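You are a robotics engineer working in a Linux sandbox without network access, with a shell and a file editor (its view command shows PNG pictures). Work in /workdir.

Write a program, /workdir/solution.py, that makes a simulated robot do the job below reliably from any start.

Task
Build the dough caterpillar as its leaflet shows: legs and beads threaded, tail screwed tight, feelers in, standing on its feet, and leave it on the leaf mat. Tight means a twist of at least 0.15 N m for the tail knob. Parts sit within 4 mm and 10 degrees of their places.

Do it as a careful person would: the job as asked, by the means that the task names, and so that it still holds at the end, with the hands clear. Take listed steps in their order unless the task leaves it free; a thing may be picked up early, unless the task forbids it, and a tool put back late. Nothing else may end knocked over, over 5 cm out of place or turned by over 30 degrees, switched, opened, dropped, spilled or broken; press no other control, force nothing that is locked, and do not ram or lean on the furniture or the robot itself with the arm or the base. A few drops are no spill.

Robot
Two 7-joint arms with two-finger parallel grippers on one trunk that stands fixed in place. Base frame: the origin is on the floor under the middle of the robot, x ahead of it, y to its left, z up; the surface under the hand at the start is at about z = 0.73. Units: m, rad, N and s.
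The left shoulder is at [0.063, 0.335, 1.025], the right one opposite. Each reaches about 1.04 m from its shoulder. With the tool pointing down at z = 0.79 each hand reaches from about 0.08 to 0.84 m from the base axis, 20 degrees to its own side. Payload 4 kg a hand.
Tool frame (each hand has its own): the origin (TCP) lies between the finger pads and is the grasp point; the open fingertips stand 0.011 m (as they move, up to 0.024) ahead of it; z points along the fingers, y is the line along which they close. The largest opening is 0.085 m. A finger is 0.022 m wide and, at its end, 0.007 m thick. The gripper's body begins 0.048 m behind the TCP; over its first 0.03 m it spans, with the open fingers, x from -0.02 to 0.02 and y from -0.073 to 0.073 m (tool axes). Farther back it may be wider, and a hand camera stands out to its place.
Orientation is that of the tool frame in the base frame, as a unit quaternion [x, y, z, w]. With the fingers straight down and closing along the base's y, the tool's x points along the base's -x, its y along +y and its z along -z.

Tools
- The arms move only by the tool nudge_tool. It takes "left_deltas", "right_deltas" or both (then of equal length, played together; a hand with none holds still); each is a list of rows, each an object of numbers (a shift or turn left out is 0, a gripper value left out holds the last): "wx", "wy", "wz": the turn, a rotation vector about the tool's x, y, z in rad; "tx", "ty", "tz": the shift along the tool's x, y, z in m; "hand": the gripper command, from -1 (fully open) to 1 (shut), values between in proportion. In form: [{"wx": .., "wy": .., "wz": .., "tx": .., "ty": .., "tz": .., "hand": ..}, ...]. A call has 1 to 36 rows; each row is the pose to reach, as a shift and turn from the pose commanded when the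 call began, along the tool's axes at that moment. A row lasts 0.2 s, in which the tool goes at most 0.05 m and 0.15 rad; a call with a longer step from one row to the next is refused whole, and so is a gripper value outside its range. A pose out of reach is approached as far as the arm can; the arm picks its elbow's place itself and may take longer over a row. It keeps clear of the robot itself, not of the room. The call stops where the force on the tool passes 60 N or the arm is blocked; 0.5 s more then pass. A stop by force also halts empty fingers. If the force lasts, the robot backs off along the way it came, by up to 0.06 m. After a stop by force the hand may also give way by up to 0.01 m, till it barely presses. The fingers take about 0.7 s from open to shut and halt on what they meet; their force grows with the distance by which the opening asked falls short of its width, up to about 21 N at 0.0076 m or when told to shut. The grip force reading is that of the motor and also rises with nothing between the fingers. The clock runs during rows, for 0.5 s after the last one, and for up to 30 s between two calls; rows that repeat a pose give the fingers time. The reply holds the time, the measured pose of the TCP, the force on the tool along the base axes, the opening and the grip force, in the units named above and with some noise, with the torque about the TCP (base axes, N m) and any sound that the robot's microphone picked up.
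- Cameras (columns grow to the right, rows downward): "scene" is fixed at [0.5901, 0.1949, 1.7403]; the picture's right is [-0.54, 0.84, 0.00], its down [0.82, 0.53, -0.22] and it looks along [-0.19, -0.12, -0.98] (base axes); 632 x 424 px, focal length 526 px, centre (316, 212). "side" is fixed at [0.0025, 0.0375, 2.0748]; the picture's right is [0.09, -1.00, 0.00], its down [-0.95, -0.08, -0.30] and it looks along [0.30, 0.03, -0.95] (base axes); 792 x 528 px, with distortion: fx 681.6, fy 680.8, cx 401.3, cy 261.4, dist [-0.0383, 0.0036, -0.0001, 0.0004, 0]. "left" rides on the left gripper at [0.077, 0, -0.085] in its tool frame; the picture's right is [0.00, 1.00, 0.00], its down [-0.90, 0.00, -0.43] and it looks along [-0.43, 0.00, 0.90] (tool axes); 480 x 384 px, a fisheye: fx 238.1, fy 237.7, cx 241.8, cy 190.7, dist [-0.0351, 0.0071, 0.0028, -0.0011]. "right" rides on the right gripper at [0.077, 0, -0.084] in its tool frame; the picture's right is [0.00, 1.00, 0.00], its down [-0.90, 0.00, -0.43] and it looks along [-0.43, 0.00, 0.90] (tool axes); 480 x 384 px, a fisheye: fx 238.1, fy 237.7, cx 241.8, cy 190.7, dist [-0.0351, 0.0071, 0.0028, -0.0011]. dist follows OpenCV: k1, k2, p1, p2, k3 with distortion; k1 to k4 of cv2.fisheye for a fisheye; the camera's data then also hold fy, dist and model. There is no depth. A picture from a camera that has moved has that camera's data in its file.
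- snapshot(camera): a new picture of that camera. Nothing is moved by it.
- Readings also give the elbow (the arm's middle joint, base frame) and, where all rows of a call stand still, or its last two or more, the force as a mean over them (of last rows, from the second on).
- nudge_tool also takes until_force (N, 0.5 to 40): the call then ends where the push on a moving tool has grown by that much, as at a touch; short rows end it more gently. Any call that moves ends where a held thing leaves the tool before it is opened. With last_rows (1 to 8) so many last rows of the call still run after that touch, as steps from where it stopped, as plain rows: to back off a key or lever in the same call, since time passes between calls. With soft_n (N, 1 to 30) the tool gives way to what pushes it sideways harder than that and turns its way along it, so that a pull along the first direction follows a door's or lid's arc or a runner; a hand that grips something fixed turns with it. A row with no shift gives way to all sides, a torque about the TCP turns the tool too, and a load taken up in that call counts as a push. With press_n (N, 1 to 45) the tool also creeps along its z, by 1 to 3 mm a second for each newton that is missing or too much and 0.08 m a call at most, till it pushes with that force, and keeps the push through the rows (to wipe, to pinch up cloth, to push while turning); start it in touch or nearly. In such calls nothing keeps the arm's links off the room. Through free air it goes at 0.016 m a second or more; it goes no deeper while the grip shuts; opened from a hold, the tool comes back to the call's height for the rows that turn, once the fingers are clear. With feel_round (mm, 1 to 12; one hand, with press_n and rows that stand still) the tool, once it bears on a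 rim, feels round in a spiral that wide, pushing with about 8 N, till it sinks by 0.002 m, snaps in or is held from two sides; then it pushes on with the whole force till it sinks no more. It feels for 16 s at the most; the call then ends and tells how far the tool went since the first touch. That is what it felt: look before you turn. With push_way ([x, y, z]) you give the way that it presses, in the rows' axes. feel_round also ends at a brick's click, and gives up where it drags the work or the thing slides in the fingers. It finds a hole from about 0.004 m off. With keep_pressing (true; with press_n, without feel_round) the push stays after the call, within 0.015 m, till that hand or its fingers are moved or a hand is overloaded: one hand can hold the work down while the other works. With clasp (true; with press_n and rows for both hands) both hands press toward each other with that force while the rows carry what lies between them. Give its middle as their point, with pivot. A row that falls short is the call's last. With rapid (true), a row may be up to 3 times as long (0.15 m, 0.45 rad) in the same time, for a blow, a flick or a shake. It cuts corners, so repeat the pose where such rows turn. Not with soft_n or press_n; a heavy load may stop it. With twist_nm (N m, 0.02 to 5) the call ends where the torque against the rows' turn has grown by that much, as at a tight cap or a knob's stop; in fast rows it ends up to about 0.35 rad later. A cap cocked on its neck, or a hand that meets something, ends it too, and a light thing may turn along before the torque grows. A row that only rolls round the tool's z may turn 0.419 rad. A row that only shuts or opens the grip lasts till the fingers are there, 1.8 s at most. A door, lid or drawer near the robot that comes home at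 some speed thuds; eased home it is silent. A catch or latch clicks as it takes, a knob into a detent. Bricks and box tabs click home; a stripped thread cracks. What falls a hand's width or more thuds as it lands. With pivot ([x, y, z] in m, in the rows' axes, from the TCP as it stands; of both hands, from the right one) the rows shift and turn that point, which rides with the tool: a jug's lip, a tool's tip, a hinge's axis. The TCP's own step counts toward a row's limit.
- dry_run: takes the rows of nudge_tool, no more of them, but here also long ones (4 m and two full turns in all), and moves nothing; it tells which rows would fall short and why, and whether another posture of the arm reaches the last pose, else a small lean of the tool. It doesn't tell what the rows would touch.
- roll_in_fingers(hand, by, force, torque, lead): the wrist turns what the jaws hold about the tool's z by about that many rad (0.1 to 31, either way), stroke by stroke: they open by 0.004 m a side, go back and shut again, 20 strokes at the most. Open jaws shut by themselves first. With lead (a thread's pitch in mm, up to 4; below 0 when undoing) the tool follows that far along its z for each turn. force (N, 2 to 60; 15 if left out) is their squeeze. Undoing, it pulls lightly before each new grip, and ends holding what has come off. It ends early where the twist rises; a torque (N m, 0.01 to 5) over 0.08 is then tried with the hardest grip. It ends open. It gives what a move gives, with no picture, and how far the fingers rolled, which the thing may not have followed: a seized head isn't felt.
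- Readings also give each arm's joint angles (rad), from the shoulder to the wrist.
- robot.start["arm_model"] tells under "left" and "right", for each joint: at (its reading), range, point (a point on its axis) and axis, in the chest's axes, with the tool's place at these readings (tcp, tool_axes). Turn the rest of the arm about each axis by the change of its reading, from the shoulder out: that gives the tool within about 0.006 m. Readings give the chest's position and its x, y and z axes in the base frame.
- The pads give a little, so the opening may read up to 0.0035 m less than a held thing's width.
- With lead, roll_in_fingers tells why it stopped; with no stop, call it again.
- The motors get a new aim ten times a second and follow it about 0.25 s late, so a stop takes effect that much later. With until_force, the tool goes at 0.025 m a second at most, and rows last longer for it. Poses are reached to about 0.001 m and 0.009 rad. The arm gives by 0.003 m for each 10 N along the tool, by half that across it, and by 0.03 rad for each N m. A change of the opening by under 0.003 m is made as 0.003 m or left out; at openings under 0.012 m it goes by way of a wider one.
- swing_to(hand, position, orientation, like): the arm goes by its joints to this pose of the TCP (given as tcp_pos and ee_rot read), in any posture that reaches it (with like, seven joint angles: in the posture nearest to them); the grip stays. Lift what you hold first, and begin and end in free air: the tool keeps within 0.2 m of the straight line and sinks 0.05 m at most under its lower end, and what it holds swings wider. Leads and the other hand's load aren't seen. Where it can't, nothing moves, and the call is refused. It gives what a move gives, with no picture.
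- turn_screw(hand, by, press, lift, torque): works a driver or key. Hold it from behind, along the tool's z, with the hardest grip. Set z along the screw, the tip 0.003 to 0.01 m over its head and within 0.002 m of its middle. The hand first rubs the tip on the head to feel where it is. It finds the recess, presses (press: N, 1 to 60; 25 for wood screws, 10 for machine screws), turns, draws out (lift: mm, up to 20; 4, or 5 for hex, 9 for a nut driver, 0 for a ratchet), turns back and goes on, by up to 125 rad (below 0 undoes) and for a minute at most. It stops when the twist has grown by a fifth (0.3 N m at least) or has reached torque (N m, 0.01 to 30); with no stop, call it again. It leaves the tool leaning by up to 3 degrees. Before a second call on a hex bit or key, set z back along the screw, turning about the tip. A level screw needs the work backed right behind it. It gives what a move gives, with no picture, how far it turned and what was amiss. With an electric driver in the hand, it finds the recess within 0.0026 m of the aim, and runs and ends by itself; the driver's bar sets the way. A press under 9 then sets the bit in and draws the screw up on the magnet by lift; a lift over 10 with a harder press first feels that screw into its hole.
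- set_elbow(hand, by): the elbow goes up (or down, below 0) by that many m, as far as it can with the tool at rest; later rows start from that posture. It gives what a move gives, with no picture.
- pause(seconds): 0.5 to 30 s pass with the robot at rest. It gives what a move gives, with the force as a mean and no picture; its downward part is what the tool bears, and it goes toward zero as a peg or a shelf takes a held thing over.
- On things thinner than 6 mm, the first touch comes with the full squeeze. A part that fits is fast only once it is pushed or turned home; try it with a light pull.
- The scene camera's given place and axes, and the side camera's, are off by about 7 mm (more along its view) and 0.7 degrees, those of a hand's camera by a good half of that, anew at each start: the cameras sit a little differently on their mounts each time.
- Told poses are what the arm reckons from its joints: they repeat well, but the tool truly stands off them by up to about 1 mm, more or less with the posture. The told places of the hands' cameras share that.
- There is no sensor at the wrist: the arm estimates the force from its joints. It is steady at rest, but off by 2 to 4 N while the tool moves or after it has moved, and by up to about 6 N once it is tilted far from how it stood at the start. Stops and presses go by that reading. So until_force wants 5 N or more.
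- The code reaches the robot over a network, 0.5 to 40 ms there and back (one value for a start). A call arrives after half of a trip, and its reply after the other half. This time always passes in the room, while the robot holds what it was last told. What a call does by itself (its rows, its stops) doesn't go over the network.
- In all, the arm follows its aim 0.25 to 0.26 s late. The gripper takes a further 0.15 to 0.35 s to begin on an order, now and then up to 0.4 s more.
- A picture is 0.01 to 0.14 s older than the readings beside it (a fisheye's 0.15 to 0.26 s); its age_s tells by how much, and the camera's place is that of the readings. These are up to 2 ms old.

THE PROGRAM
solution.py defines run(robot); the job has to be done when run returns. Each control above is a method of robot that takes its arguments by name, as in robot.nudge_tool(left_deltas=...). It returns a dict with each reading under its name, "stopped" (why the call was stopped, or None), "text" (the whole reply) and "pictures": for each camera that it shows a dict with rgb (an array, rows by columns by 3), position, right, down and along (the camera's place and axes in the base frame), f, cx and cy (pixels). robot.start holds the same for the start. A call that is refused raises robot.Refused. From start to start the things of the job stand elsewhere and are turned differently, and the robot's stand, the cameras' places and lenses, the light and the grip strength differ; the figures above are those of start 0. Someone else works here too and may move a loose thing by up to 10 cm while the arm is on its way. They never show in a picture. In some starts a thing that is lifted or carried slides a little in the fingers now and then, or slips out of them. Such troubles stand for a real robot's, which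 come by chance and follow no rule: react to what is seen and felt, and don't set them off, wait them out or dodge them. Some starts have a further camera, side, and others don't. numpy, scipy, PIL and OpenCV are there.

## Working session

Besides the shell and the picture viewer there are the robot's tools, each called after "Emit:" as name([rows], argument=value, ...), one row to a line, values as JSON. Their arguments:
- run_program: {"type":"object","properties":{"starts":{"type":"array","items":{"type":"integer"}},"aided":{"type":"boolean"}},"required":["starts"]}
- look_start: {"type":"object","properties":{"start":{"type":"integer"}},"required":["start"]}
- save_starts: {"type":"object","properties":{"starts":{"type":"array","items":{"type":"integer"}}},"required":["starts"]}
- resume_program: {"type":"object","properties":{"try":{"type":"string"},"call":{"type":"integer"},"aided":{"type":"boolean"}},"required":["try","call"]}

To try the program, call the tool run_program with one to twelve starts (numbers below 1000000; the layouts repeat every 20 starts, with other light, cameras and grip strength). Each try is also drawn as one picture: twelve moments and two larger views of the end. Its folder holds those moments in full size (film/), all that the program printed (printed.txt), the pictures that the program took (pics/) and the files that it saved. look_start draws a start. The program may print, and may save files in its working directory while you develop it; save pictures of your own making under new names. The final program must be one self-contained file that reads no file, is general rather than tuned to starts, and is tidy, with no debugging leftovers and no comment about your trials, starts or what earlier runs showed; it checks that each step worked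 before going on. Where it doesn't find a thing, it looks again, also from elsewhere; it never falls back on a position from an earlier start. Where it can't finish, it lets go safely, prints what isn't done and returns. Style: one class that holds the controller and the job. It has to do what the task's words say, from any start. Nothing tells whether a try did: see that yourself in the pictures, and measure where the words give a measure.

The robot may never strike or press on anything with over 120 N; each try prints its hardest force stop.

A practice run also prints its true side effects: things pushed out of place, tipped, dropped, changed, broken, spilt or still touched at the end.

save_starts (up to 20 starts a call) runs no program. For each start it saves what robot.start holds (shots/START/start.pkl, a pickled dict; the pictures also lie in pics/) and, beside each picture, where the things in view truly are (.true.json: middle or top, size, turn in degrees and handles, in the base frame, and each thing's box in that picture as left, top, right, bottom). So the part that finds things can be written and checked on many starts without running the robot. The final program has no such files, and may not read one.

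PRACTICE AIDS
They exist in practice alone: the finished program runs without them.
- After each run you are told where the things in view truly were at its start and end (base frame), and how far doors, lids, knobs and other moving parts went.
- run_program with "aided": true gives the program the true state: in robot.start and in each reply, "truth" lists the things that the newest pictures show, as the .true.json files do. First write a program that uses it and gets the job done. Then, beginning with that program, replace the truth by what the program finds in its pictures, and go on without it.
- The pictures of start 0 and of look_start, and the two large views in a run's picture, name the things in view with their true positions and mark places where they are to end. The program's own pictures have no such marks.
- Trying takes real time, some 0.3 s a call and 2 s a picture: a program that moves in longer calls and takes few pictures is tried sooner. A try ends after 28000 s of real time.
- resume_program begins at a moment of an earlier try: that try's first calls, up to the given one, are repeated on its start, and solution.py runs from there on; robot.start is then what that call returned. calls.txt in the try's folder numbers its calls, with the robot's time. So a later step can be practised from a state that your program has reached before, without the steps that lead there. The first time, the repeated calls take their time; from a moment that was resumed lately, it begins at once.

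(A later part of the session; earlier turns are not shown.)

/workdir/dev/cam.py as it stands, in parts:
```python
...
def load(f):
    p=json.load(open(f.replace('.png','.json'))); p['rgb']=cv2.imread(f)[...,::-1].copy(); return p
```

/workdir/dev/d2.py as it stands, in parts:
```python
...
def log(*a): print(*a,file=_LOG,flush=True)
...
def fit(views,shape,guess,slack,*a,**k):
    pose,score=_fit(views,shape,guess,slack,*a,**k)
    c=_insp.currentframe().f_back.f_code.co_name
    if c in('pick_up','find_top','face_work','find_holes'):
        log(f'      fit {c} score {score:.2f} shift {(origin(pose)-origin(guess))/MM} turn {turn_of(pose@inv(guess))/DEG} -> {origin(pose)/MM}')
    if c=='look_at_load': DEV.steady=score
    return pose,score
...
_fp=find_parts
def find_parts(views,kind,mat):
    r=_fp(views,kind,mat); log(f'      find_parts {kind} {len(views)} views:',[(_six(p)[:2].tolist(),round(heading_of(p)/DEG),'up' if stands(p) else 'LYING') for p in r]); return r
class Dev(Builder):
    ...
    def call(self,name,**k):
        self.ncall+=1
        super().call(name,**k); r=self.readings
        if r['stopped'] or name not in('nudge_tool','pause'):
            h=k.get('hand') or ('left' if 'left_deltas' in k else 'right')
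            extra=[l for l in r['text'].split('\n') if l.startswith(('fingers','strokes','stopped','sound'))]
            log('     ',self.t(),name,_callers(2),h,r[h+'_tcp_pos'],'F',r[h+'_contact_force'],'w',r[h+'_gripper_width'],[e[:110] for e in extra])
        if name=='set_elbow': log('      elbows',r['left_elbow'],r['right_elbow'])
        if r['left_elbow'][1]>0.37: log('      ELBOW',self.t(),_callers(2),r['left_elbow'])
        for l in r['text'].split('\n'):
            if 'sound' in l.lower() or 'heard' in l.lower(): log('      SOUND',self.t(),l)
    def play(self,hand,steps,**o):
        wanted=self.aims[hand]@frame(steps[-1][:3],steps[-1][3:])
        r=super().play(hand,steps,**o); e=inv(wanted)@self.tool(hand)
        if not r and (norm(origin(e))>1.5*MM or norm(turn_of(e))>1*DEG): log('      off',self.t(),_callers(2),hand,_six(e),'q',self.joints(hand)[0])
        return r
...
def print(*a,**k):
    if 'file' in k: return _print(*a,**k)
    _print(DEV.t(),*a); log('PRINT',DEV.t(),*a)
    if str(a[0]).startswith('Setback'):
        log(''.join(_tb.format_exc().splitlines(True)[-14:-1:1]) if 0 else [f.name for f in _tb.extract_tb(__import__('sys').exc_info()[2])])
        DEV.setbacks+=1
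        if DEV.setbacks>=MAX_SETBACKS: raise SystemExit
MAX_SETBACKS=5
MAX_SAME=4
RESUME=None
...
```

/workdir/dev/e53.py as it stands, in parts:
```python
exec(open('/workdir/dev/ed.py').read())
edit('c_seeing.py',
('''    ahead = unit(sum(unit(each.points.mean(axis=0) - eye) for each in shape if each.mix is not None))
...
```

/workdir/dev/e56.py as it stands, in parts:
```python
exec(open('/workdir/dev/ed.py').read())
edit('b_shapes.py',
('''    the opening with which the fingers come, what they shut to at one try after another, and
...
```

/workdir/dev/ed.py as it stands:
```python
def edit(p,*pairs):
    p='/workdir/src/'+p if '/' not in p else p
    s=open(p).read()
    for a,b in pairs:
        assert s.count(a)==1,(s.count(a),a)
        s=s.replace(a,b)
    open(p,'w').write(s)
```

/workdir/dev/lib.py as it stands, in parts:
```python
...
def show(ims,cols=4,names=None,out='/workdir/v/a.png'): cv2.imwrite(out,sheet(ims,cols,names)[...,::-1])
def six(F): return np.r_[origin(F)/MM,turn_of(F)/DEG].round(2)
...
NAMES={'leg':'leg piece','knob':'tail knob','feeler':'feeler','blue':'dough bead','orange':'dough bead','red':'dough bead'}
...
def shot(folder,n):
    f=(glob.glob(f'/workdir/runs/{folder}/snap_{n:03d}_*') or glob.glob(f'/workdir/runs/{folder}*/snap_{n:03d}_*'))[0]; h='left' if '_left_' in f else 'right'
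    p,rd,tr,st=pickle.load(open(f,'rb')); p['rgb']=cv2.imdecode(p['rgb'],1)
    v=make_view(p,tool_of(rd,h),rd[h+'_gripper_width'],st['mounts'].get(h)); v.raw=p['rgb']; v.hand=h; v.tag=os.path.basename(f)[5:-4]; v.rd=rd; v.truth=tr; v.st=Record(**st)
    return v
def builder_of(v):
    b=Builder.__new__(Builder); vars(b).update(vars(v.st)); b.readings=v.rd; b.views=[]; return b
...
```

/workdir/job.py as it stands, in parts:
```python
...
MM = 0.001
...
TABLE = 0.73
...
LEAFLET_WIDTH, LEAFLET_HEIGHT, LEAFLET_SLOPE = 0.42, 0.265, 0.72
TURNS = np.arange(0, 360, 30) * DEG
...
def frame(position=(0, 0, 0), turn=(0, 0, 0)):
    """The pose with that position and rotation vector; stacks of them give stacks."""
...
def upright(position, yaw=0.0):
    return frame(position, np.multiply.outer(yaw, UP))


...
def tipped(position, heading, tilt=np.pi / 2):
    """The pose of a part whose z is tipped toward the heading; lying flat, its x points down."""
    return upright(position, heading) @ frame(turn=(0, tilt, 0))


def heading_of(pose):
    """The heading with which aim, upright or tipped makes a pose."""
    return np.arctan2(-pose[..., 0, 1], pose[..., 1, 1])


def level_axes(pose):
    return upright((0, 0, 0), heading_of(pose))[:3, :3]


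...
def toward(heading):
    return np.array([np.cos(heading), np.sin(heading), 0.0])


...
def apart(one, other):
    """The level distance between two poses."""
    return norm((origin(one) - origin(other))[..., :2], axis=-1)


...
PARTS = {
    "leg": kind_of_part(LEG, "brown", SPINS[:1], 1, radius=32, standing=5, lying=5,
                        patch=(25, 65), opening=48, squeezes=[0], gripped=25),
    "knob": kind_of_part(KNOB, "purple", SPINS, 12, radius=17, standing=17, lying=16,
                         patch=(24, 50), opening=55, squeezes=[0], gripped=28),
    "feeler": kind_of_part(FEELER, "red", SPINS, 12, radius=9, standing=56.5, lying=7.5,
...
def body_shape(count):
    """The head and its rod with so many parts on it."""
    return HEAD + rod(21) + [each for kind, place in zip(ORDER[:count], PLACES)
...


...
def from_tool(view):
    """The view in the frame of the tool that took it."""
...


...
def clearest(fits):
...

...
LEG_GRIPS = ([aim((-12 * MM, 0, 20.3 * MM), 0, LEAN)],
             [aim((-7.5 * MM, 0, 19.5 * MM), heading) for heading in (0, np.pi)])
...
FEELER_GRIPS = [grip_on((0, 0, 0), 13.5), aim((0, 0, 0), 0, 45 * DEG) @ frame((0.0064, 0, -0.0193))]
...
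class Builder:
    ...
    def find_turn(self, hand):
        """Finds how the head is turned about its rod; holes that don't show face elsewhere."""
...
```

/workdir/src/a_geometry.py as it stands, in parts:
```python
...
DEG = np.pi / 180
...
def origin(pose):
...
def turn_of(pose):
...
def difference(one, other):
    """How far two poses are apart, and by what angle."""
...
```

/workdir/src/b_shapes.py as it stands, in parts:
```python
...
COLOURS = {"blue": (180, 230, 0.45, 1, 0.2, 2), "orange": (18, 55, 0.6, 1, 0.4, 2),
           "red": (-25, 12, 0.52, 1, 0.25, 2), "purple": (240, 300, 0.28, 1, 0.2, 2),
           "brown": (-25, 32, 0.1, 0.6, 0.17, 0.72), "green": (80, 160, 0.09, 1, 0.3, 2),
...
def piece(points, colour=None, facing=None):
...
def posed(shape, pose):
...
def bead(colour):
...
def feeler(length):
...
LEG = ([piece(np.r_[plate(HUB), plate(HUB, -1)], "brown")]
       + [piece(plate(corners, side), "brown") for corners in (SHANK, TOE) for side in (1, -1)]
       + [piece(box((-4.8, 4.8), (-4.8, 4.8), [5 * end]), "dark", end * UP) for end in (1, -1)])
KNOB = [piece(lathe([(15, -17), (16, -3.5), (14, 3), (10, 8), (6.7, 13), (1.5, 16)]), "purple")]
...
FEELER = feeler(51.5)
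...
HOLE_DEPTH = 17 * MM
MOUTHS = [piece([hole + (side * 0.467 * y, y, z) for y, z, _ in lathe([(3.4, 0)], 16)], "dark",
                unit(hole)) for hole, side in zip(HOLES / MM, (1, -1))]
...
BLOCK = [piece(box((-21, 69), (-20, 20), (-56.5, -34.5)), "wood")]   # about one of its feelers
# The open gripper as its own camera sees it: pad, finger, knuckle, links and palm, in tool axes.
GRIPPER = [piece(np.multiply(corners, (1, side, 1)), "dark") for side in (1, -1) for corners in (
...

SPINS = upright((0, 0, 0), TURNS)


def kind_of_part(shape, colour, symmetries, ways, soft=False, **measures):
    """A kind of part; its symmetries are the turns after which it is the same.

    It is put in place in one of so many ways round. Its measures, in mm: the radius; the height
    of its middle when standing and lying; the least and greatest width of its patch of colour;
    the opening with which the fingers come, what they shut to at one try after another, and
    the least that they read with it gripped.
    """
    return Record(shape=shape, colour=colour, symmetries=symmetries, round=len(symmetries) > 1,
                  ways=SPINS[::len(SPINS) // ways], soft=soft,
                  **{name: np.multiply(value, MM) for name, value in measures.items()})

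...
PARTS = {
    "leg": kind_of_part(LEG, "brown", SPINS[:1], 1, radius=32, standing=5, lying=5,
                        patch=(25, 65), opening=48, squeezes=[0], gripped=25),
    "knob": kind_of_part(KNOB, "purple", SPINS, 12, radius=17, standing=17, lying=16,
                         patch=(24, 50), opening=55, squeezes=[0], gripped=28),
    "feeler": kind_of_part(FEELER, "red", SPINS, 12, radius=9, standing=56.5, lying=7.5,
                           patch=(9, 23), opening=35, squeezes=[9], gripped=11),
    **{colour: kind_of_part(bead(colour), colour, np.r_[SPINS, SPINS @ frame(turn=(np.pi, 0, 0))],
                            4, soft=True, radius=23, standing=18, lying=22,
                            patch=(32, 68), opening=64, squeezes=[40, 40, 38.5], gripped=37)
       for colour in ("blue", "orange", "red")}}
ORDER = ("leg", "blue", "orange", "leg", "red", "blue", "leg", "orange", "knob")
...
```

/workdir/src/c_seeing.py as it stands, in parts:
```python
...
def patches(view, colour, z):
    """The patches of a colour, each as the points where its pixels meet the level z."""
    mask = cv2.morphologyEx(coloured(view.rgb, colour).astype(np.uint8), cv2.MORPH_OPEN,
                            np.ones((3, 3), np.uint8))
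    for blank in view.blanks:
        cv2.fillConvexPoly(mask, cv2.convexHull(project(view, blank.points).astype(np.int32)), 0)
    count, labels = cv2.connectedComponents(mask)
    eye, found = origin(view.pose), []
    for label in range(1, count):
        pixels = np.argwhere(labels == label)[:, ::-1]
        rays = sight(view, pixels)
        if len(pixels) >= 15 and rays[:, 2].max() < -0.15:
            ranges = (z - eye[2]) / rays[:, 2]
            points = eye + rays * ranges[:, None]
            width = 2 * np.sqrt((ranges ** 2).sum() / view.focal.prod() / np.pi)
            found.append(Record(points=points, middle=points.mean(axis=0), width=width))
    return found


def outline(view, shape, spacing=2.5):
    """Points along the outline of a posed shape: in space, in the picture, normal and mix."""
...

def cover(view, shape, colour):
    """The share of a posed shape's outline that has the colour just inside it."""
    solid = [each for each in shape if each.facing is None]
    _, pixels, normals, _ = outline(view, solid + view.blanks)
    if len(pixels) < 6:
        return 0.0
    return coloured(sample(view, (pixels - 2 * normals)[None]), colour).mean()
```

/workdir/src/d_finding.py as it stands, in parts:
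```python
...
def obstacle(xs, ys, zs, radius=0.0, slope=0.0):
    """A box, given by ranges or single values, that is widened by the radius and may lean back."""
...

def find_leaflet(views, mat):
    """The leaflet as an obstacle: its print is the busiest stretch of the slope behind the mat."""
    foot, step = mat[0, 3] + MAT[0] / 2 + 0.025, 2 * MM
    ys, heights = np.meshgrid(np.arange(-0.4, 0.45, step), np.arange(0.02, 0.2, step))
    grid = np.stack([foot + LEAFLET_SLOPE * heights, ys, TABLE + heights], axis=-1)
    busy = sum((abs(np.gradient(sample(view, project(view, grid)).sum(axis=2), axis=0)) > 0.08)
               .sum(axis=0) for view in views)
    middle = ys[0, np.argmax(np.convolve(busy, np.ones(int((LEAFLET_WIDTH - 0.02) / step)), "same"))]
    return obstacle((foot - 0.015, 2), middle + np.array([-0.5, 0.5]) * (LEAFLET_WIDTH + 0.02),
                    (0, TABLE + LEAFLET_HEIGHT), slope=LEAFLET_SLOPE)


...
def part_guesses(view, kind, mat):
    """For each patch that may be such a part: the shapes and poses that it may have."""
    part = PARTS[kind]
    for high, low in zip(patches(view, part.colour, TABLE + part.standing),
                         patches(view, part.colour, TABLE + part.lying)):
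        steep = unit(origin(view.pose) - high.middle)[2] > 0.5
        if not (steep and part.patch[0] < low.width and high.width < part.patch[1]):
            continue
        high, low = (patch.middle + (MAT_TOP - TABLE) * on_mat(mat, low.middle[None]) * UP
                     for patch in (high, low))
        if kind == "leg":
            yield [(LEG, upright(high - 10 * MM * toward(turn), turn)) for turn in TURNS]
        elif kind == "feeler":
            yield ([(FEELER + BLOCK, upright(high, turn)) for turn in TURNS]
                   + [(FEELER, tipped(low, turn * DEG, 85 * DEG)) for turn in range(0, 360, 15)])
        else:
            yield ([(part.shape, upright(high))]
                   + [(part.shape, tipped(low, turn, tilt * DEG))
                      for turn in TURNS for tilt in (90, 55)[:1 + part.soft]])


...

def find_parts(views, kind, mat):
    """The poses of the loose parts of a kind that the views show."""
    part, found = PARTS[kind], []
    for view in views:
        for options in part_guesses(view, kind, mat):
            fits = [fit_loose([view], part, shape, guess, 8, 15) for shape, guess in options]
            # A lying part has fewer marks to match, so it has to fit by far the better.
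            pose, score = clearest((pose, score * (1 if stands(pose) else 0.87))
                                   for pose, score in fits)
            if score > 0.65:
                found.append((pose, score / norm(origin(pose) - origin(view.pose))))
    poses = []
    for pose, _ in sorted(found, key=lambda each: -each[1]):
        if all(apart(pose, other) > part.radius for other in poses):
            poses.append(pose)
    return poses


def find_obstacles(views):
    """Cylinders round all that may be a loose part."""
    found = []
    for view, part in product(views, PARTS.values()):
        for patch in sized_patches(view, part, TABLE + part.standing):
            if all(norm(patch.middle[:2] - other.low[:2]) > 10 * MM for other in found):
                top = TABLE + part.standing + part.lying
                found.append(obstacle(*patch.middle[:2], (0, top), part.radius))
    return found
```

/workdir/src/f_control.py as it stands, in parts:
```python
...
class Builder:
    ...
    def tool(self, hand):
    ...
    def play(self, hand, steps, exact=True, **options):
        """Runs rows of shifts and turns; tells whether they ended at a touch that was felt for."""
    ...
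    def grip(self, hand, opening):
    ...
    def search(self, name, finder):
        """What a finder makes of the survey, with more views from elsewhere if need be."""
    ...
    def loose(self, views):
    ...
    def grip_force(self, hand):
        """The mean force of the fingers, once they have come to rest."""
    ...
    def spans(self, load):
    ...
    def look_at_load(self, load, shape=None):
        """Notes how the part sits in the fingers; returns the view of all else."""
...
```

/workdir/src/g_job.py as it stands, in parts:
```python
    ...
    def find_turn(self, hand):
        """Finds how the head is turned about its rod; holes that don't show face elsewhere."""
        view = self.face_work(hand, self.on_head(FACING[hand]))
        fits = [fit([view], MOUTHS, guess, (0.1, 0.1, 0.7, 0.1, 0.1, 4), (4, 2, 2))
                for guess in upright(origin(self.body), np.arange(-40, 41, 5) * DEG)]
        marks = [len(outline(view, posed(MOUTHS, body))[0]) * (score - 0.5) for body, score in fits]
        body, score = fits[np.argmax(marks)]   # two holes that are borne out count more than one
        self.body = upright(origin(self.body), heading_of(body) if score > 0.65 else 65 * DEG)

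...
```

View /workdir/v/a.png

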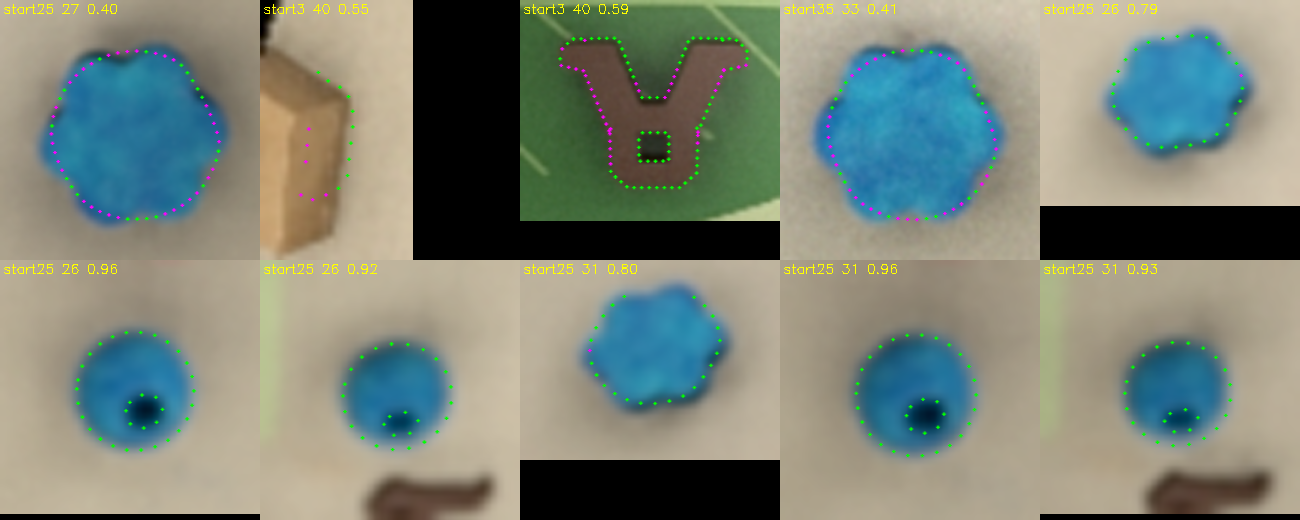

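```bash
cd /workdir; cat > dev/e57.py <<'E'
exec(open('/workdir/dev/ed.py').read())
edit('b_shapes.py',
('"red": (-25, 12, 0.52','"red": (-25, 15, 0.52'),
('''SPINS = upright((0, 0, 0), TURNS)


def kind_of_part(shape, colour, symmetries, ways, soft=False, **measures):
    """A kind of part; its symmetries are the turns after which it is the same.

    It is put in place in one of so many ways round. Its measures, in mm: the radius; the height
    of its middle when standing and lying; the least and greatest width of its patch of colour;
    the opening with which the fingers come, what they shut to at one try after another, and
    the least that they read with it gripped.
    """
    return Record(shape=shape, colour=colour, symmetries=symmetries, round=len(symmetries) > 1,
                  ways=SPINS[::len(SPINS) // ways], soft=soft,
''','''SPINS, FLIP = upright((0, 0, 0), TURNS), frame(turn=(np.pi, 0, 0))


def kind_of_part(shape, colour, symmetries, ways, sway=(1, 6), soft=False, **measures):
    """A kind of part; its symmetries are the turns after which it is the same.

    It is put in place in one of so many ways round, and may be seen to sway in the fingers by
    so many degrees about its x and y. Its measures, in mm: its radius and height; the height of
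    its middle with its z upright and level; the least and greatest width of its patch of colour;
    the opening with which the fingers come, what they shut to, and the least that they read with
    it gripped.
    """
    return Record(shape=shape, colour=colour, symmetries=symmetries, round=len(symmetries) > 2,
                  ways=SPINS[::len(SPINS) // ways], sway=sway, soft=soft,
'''),
('''"leg": kind_of_part(LEG, "brown", SPINS[:1], 1, radius=32, standing=5, lying=5,
                        patch=(25, 65), opening=48, squeezes=[0], gripped=25),
    "knob": kind_of_part(KNOB, "purple", SPINS, 12, radius=17, standing=17, lying=16,
                         patch=(24, 50), opening=55, squeezes=[0], gripped=28),
    "feeler": kind_of_part(FEELER, "red", SPINS, 12, radius=9, standing=56.5, lying=7.5,
                           patch=(9, 23), opening=35, squeezes=[9], gripped=11),
    **{colour: kind_of_part(bead(colour), colour, np.r_[SPINS, SPINS @ frame(turn=(np.pi, 0, 0))],
                            4, soft=True, radius=23, standing=18, lying=22,
                            patch=(32, 68), opening=64, squeezes=[40, 40, 38.5], gripped=37)
''','''"leg": kind_of_part(LEG, "brown", np.array([np.eye(4), FLIP]), 1, radius=32, height=10,
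                        standing=5, lying=34, patch=(20, 65), opening=48, squeeze=0, gripped=25),
    "knob": kind_of_part(KNOB, "purple", SPINS, 12, radius=17, height=33,
                         standing=17, lying=16, patch=(24, 50), opening=55, squeeze=0, gripped=28),
    "feeler": kind_of_part(FEELER, "red", SPINS, 12, (4, 6), radius=9, height=64, standing=56.5,
                           lying=7.5, patch=(7, 23), opening=35, squeeze=9, gripped=11),
    **{colour: kind_of_part(bead(colour), colour, np.r_[SPINS, SPINS @ FLIP], 4, (1, 0.3), True,
                            radius=23, height=40, standing=18, lying=22, patch=(32, 68),
                            opening=64, squeeze=41, gripped=36)
'''))
edit('c_seeing.py',
('if len(pixels) >= 15 and rays','if len(pixels) >= 9 and rays'),
('''def cover(view, shape, colour):
    """The share of a posed shape's outline that has the colour just inside it."""''',
'''def evidence(view, shape, pose, score):
    """How much a fit counts for: a long outline that is borne out tells more than a short one."""
    return len(outline(view, posed(shape, pose) + view.blanks)[0]) * (score - 0.4)


def cover(view, shape, colour, inset=2):
    """The share of a posed shape's outline that has the colour so many pixels inside it."""'''),
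('(pixels - 2 * normals)','(pixels - inset * normals)'))
edit('d_finding.py',
('''def find_leaflet(views, mat):
    """The leaflet as an obstacle: its print is the busiest stretch of the slope behind the mat."""''',
'''def find_leaflet(views, mat):
    """The middle of the leaflet's foot: its print is the busiest stretch of slope behind the mat."""'''),
('''    middle = ys[0, np.argmax(np.convolve(busy, np.ones(int((LEAFLET_WIDTH - 0.02) / step)), "same"))]
    return obstacle((foot - 0.015, 2), middle + np.array([-0.5, 0.5]) * (LEAFLET_WIDTH + 0.02),
                    (0, TABLE + LEAFLET_HEIGHT), slope=LEAFLET_SLOPE)
''','''    sums = np.convolve(busy, np.ones(int((LEAFLET_WIDTH - 0.02) / step)), "same")
    return frame((foot, ys[0, np.argmax(sums)], TABLE))
'''),
('''            yield [(LEG, upright(high - 10 * MM * toward(turn), turn)) for turn in TURNS]''',
'''            yield ([(LEG, upright(high - 10 * MM * toward(turn), turn)) for turn in TURNS]
                   + [(LEG, tipped(low, turn)) for turn in TURNS[:6]])'''),
('''def find_parts(views, kind, mat):
    """The poses of the loose parts of a kind that the views show."""''',
'''def find_parts(views, kind, mat, expected=None):
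    """The poses of the loose parts of a kind that the views show; one may be expected somewhere."""'''),
('''            if score > 0.65:
''','''            if score > (0.5 if expected is not None and apart(pose, expected) < 15 * MM else 0.65):
'''),
('''                top = TABLE + part.standing + part.lying
                found.append(obstacle(*patch.middle[:2], (0, top), part.radius))''',
'''                found.append(obstacle(*patch.middle[:2], (0, TABLE + part.height), part.radius))'''))
edit('b_shapes.py',
('''# The open gripper as its own''','''LEAFLET = [piece([(LEAFLET_SLOPE * z, y, z) for y in (-LEAFLET_WIDTH / 2, LEAFLET_WIDTH / 2)
                  for z in (0, LEAFLET_HEIGHT)] / np.array(MM))]
# The open gripper as its own'''))
E
grep -n "LEAFLET" src/*.py | cut -c1-140; cat dev/ed.py
```

```text
src/a_geometry.py:22:LEAFLET_WIDTH, LEAFLET_HEIGHT, LEAFLET_SLOPE = 0.42, 0.265, 0.72
src/d_finding.py:50:    grid = np.stack([foot + LEAFLET_SLOPE * heights, ys, TABLE + heights], axis=-1)
src/d_finding.py:53:    middle = ys[0, np.argmax(np.convolve(busy, np.ones(int((LEAFLET_WIDTH - 0.02) / step)), "same"))]
src/d_finding.py:54:    return obstacle((foot - 0.015, 2), middle + np.array([-0.5, 0.5]) * (LEAFLET_WIDTH + 0.02),
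src/d_finding.py:55:                    (0, TABLE + LEAFLET_HEIGHT), slope=LEAFLET_SLOPE)
def edit(p,*pairs):
    p='/workdir/src/'+p if '/' not in p else p
    s=open(p).read()
    for a,b in pairs:
        assert s.count(a)==1,(s.count(a),a)
        s=s.replace(a,b)
    open(p,'w').write(s)
```

```bash
cd /workdir; python3 - <<'E'
s=open('dev/e57.py').read()
a=s.index("('''def find_leaflet(views, mat):"); b=s.index("('''            yield [(LEG, upright")
s=s[:a]+"""('''def find_column(views, count):''','''def is_print(leaflet, eye, point):
    \"\"\"Whether a line of sight meets the leaflet before it gets to that point.\"\"\"
    near, far = (x - leaflet.slope * (z - TABLE) - leaflet.low[0] - LEAFLET_MARGIN
                 for x, _, z in (eye, point))
    y = eye[1] + (point - eye)[1] * near / (near - far)
    return far > 0 and leaflet.low[1] < y < leaflet.high[1]


def find_column(views, count):'''),
('obstacle((foot - 0.015, 2), middle + np.array([-0.5, 0.5]) * (LEAFLET_WIDTH + 0.02),\\n                    (0, TABLE + LEAFLET_HEIGHT), slope=LEAFLET_SLOPE)',
 'obstacle((foot - LEAFLET_MARGIN, 2), middle + np.array([-0.5, 0.5]) * (LEAFLET_WIDTH + 0.02),\\n                    (0, TABLE + LEAFLET_HEIGHT), slope=LEAFLET_SLOPE)'),
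('def part_guesses(view, kind, mat):','def part_guesses(view, kind, mat, leaflet):'),
('''        if not (steep and part.patch[0] < low.width and high.width < part.patch[1]):
''','''        if (not (steep and part.patch[0] < low.width and high.width < part.patch[1])
                or is_print(leaflet, origin(view.pose), high.middle)):
'''),
('in part_guesses(view, kind, mat):','in part_guesses(view, kind, mat, leaflet):'),
"""+s[b:]
s=s.replace("def find_parts(views, kind, mat, expected=None):","def find_parts(views, kind, mat, leaflet, expected=None):")
s=s[:s.rindex("edit('b_shapes.py',")]
s+="""edit('a_geometry.py',('LEAFLET_WIDTH, LEAFLET_HEIGHT, LEAFLET_SLOPE = 0.42, 0.265, 0.72','LEAFLET_WIDTH, LEAFLET_HEIGHT, LEAFLET_SLOPE, LEAFLET_MARGIN = 0.42, 0.265, 0.72, 0.015'))
edit('f_control.py',
('ATTEMPTS = 36 ','ATTEMPTS = 70 '),
('''        self.weak = 0                  # how many of them gave no hold
''','''        self.weak = 0                  # how many of them gave too light a hold
        self.mistaken = []             # where a close look has shown no part
'''),
('''        \"\"\"Runs rows of shifts and turns; tells whether they ended at a touch that was felt for.\"\"\"
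        rows = [dict(zip(("tx", "ty", "tz", "wx", "wy", "wz"), map(float, step))) for step in steps]
        self.resting.discard(hand)
''','''        \"\"\"Runs rows of shifts and turns; returns "done", "touch" if one was felt for, or "alarm".

        The robot at times takes a light hold for a lost one. That is only an alarm so long as the
        fingers stay apart; the next look at the load tells.
        \"\"\"
        rows = [dict(zip(("tx", "ty", "tz", "wx", "wy", "wz"), map(float, step))) for step in steps]
        opening = self.opening(hand)
        self.resting.discard(hand)
'''),
('''            return False
        self.aims[hand] = tool
        if stopped and "as much as was asked" in stopped:
            return True
        if stopped or exact:
            raise RuntimeError(stopped or f"the {hand} hand fell short")
        return False
''','''            return "done"
        self.aims[hand] = tool
        if stopped and "as much as was asked" in stopped:
            return "touch"
        if stopped and "left the tool" in stopped and self.opening(hand) > max(opening - 3 * MM, 0.035):
            return "alarm"
        if stopped or exact:
            raise RuntimeError(stopped or f"the {hand} hand fell short")
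        return "done"
'''),
('''        while path:
            ahead = inv(self.aims[hand]) @ np.array(path[:36])
            steps = np.c_[origin(ahead), turn_of(ahead)]
            count = np.argmax(np.r_[norm(steps[:, 3:], axis=1) > 2.8, True])
            if self.play(hand, steps[:count], **options):
                return True
            path = path[count:]
        return False
''','''        for _ in range(20):
            ahead = inv(self.aims[hand]) @ np.array(path[:36])
            steps = np.c_[origin(ahead), turn_of(ahead)]
            count = np.argmax(np.r_[norm(steps[:, 3:], axis=1) > 2.8, True])
            outcome = self.play(hand, steps[:count], **options)
            if outcome == "alarm":
                count = np.argmin([np.dot(difference(self.aims[hand], pose), (1, 0.3))
                                   for pose in path[:count]])
            path = path[count:]
            if outcome == "touch" or not path:
                return outcome == "touch"
        raise RuntimeError(f"the {hand} hand keeps being stopped")
'''),
('''            poses = find_parts(views, kind, self.mat)
            if not poses:
''','''            poses = find_parts(views, kind, self.mat, self.leaflet, load.pose)
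            if not poses:
                self.mistaken.append(load.pose)
'''),
('''        self.grip(hand, part.squeezes[:self.weak + 1][-1])
        if self.grip_force(hand) < 1.15 or not self.spans(load):
            self.weak += 1
''','''        self.grip(hand, part.squeeze - part.soft * 0.5 * MM * min(self.weak, 5))
        if self.grip_force(hand) < 0.55 or not self.spans(load):
            self.weak += 1
'''),
('''        return self.spans(load) and (
            not part.soft or cover(view, posed(part.shape, view.tool @ load.held), part.colour) > 0.3)
''','''        shape = posed(part.shape, view.tool @ load.held)
        return self.spans(load) and (not part.soft or cover(view, shape, part.colour, 20) > 0.4)
'''),
('''        shape, near = shape or load.part.shape, [from_tool(view)]
        tilt = 0.3 if load.part.soft else 6    # the outline of a bead hardly tells one
        steady, score = fit(near, shape, load.held, (0.2, 0.2, 0.2, 0.3, 0.5, 0.3), (3, 2, 2))
        slid, better = clearest(fit(near, shape, load.held @ frame(turn=pitch * load.held[1, :3]),
                                    (1, 0.5, 3, 1, tilt, 1), (14, 8, 5, 3, 2, 2), load.held[:3, :3])
                                for pitch in np.array([0, -4, 4, -8, 8]) / 3 * tilt * DEG)
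        load.held = slid if better > score + 0.08 else steady
''','''        shape, near, held = shape or load.part.shape, from_tool(view), load.held
        roll, tilt = load.part.sway
        steady, score = fit([near], shape, held, (0.2, 0.2, 0.2, roll, 0.5, 0.3), (3 * roll, 3, 2, 2),
                            held[:3, :3])
        fits = [fit([near], shape, held @ frame(turn=pitch * held[1, :3]), (1, 0.5, 3, roll, tilt, 1),
                    (14, 8, 5, 3, 2, 2), held[:3, :3])
                for pitch in np.array([0, -4, 4, -8, 8]) / 3 * tilt * DEG]
        load.held, _ = max(fits + [(steady, score + 0.08)],
                           key=lambda found: evidence(near, shape, *found))
'''),
('''        return self.search(f"loose {kind}",
                           lambda views: find_parts(self.loose(views), kind, self.mat))
''','''        \"\"\"The loose parts of a kind. Mistaken places are passed over until nothing else is found.\"\"\"
        mistaken, self.mistaken = self.mistaken, []
        poses = self.search(f"loose {kind}", lambda views: [
            pose for pose in find_parts(self.loose(views), kind, self.mat, self.leaflet)
            if all(apart(pose, place) > 15 * MM for place in mistaken)])
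        self.mistaken = mistaken
        return poses
'''))
edit('g_job.py',
('''        marks = [len(outline(view, posed(MOUTHS, body))[0]) * (score - 0.5) for body, score in fits]
        body, score = fits[np.argmax(marks)]   # two holes that are borne out count more than one
''','''        body, score = max(fits, key=lambda found: evidence(view, MOUTHS, *found))
'''),
('''                self.look_at_load(load, feeler(42))
                *aside, rest = origin(inv(place @ foot) @ self.tool(hand) @ load.held @ foot)
                if norm(aside) < 2.5 * MM and rest < HOLE_DEPTH - 4 * MM:
''','''                self.look_at_load(load, feeler(45))   # the rest of the stick should be in the hole
                *aside, rest = origin(inv(place @ foot) @ self.tool(hand) @ load.held @ foot)
                if norm(aside) < 6 * MM and rest < HOLE_DEPTH - 4 * MM:
'''))
"""
s=s.replace("(score - 0.4)","(score - 0.5)")
open('dev/e57.py','w').write(s)
E
python3 dev/e57.py && python3 - <<'E'
import re
p='/workdir/dev/d2.py'; s=open(p).read()
s=s.replace("def find_parts(views,kind,mat):\n    r=_fp(views,kind,mat)","def find_parts(views,kind,*a):\n    r=_fp(views,kind,*a)")
s=s.replace("if not r and (norm(origin(e))","if r=='done' and (norm(origin(e))")
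s=s.replace("if c=='look_at_load': DEV.steady=score","if c=='look_at_load' and slack[0]<0.5: DEV.steady=score")
s=s.replace("MAX_SETBACKS=5","MAX_SETBACKS=14").replace("MAX_SAME=4","MAX_SAME=5")
s=s.replace("if r['left_elbow'][1]>0.37:","if r['left_elbow'][1]>0.392:")
open(p,'w').write(s)
E
```

```text
(no output)
```

```bash
cd /workdir; python3 - <<'E'
exec(open('/workdir/dev/ed.py').read())
edit('c_seeing.py',('view.blanks)[0]) * (score - 0.5)','view.blanks)[0]) * score ** 2'))
E
cat > dev/t60.py <<'E'
exec(open('dev/lib.py').read())
import re
from multiprocessing import Pool
def one(d):
    out=[]; kind=None; f=d[5:]
    for l in open(d+'/log.txt'):
        m=re.match(r'\s+plan (\w+) (\w+) .* lean (\d+) to',l)
        if m: kind,lean=m[1],int(m[3])
        m=re.match(r'\s+look (\d+) .* (left|right) (\S+)',l)
        if not m: continue
        n=int(m[1]); tag=m[3]
        if tag.startswith('face_work<find_turn'):
            v=shot(f,n); b=builder_of(v); b.face_work=lambda h,g: (setattr(b,'body',fit([v],body_shape(0),b.body,(1,3,.5,.1,.1,.1),axes=level_axes(g))[0]),v)[1]
            b.find_turn(m[2]); t=[t for t in v.truth if 'head' in t['name']][0]
            out.append(f"{f} {n} turn {heading_of(b.body)/DEG:.1f} true {t['yaw']}")
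        if tag.startswith('look_at_load') and kind in('feeler','leg'):
            v=shot(f,n); b=builder_of(v); b.look=lambda h:v
            if kind=='feeler': grips=FEELER_GRIPS[:1]
            else: grips=LEG_GRIPS[0] if lean>20 else LEG_GRIPS[1]
            ts=[t for t in v.truth if t['name']==NAMES[kind]]
            t=min(ts,key=lambda t:norm(t['centre']-origin(v.tool)))
            mid=frame({'leg':(0.01,0,0),'feeler':(0,0,-0.0215)}[kind])
            grip=min(grips,key=lambda g:norm(origin(v.tool@inv(g)@mid)-t['centre']))
            load=Record(hand=m[2],part=PARTS[kind],held=inv(grip),grip=grip)
            try: b.look_at_load(load)
            except RuntimeError as e: out.append(f'{f} {n} {e}'); continue
            est=v.tool@load.held; err=(t['centre']-origin(est@mid))*1000; tilt=np.arccos(est[2,2])/DEG
            if norm(err)>2.2 or abs(tilt-(t.get('tilt') or 0))>2: out.append(f"{f} {n} {kind} {six(grip@load.held).round(1)} err {err.round(1)} tilt {tilt:.0f} vs {t.get('tilt')}")
    return out
with Pool(8) as p:
    for o in p.map(one,sorted(glob.glob('runs/053_start*'))): print(*o,sep='\n')
E
nproc; time python3 dev/t60.py
```

```text
2
053_start12 4 turn 32.1 true 33.0
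053_start12 8 turn 1.3 true 1.0
053_start25 4 turn -5.6 true -6.0
053_start25 8 turn 0.1 true 0.0
053_start27 4 turn 34.0 true 35.0
053_start27 8 turn 0.8 true 1.0
053_start3 4 turn 31.5 true 32.0
053_start3 8 turn 0.0 true 1.0
053_start3 16 turn 0.2 true 1.0
053_start3 24 turn 0.6 true 1.0
053_start3 37 turn 0.5 true 1.0
053_start3 43 turn 1.1 true 1.0
053_start3 48 leg [ 0.8  0.   0.2 -0.   2.2 -0.2] err [ 0.1  0.3 -1.3] tilt 2 vs 4
053_start34 4 turn 24.3 true 25.0
053_start34 8 turn 1.6 true 0.0
053_start34 14 leg [ 0.1 -0.1  0.8 -0.   0.2  0.2] err [ 2.2 -1.1 -0.8] tilt 0 vs 0
053_start35 5 turn -16.3 true -17.0
053_start35 9 turn -0.5 true 0.0
053_start36 4 turn 10.8 true 10.0
053_start36 8 turn -0.8 true -1.0
053_start37 4 turn 16.1 true 17.0
053_start37 8 turn 0.9 true 1.0
053_start38 4 turn 5.3 true 6.0
053_start38 8 turn 0.0 true 0.0
053_start38 69 leg [-0.2 -0.   1.6 -0.   2.2  0.2] err [-0.2  0.5 -1.1] tilt 2 vs 0
053_start39 4 turn 10.7 true 11.0
053_start39 8 turn 0.4 true 0.0
053_start6 4 turn -13.4 true -14.0
053_start6 8 turn 1.0 true 1.0
053_start6 52 leg [-0.1 -0.1  1.5  0.   2.6 -0.1] err [ 0.3  0.1 -0.9] tilt 3 vs 0
053_start9 4 turn -22.6 true -23.0
053_start9 8 turn -0.7 true -1.0
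053_start9 82 leg [-0.1 -0.   0.9 -0.1  2.5  0.2] err [-0.3 -0.8 -0.7] tilt 3 vs 0
053_start9 119 feeler [ 0.1 -0.2  0.2  0.2 -2.5 -0. ] err [ 0.6  2.2 -0.8] tilt 7 vs 7
real	0m12.846s
user	0m24.278s
sys	0m0.339s
```

```bash
cd /workdir; ls; ls src dev | head -120; wc -l src/*; ls runs | tail -20
```

```text
dev
job.py
pics
runs
shots
solution.py
src
start0
tab.py
v
dev:
ba.py
base.py
base2.py
base3.py
beads.py
cam.py
d1.py
d2.py
e40.py
e52.py
e53.py
e54.py
e55.py
e56.py
e57.py
ed.py
ex1.py
ex10.py
ex11.py
ex12.py
ex13.py
ex14.py
ex15.py
ex2.py
ex3.py
ex4.py
ex5.py
ex6.py
ex7.py
ex8.py
ex9.py
gripfit.py
k2.py
kin.py
lg.sh
lib.py
mk.py
mont.py
ortho.py
q1.py
q2.py
snaps.py
src_027
src_039
src_051
src_053
st0.py
t20.py
t21.py
t22.py
t40.py
t41.py
t42.py
t43.py
t44.py
t45.py
t46.py
t47.py
t52.py
t53.py
t54.py
t55.py
t56.py
t57.py
t58.py
t59.py
t6.py
t60.py
t7.py
t8.py
t9.py
t_k2.py
x1.py
x30.py
x31.py
x32.py
x38.py
x39.py
x43.py
x54.py
x55.py

src:
a_geometry.py
b_shapes.py
c_seeing.py
d_finding.py
e_arms.py
f_control.py
g_job.py
z_run.py
  118 src/a_geometry.py
  135 src/b_shapes.py
  209 src/c_seeing.py
  173 src/d_finding.py
   93 src/e_arms.py
  496 src/f_control.py
  321 src/g_job.py
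    4 src/z_run.py
 1549 total
053_start36
053_start37
053_start38
053_start39
053_start6
053_start9
054_start12
054_start13
054_start25
054_start27
054_start34
054_start35
054_start36
054_start37
054_start38
054_start6
055_start13
055_start36
055_start37
055_start6
```

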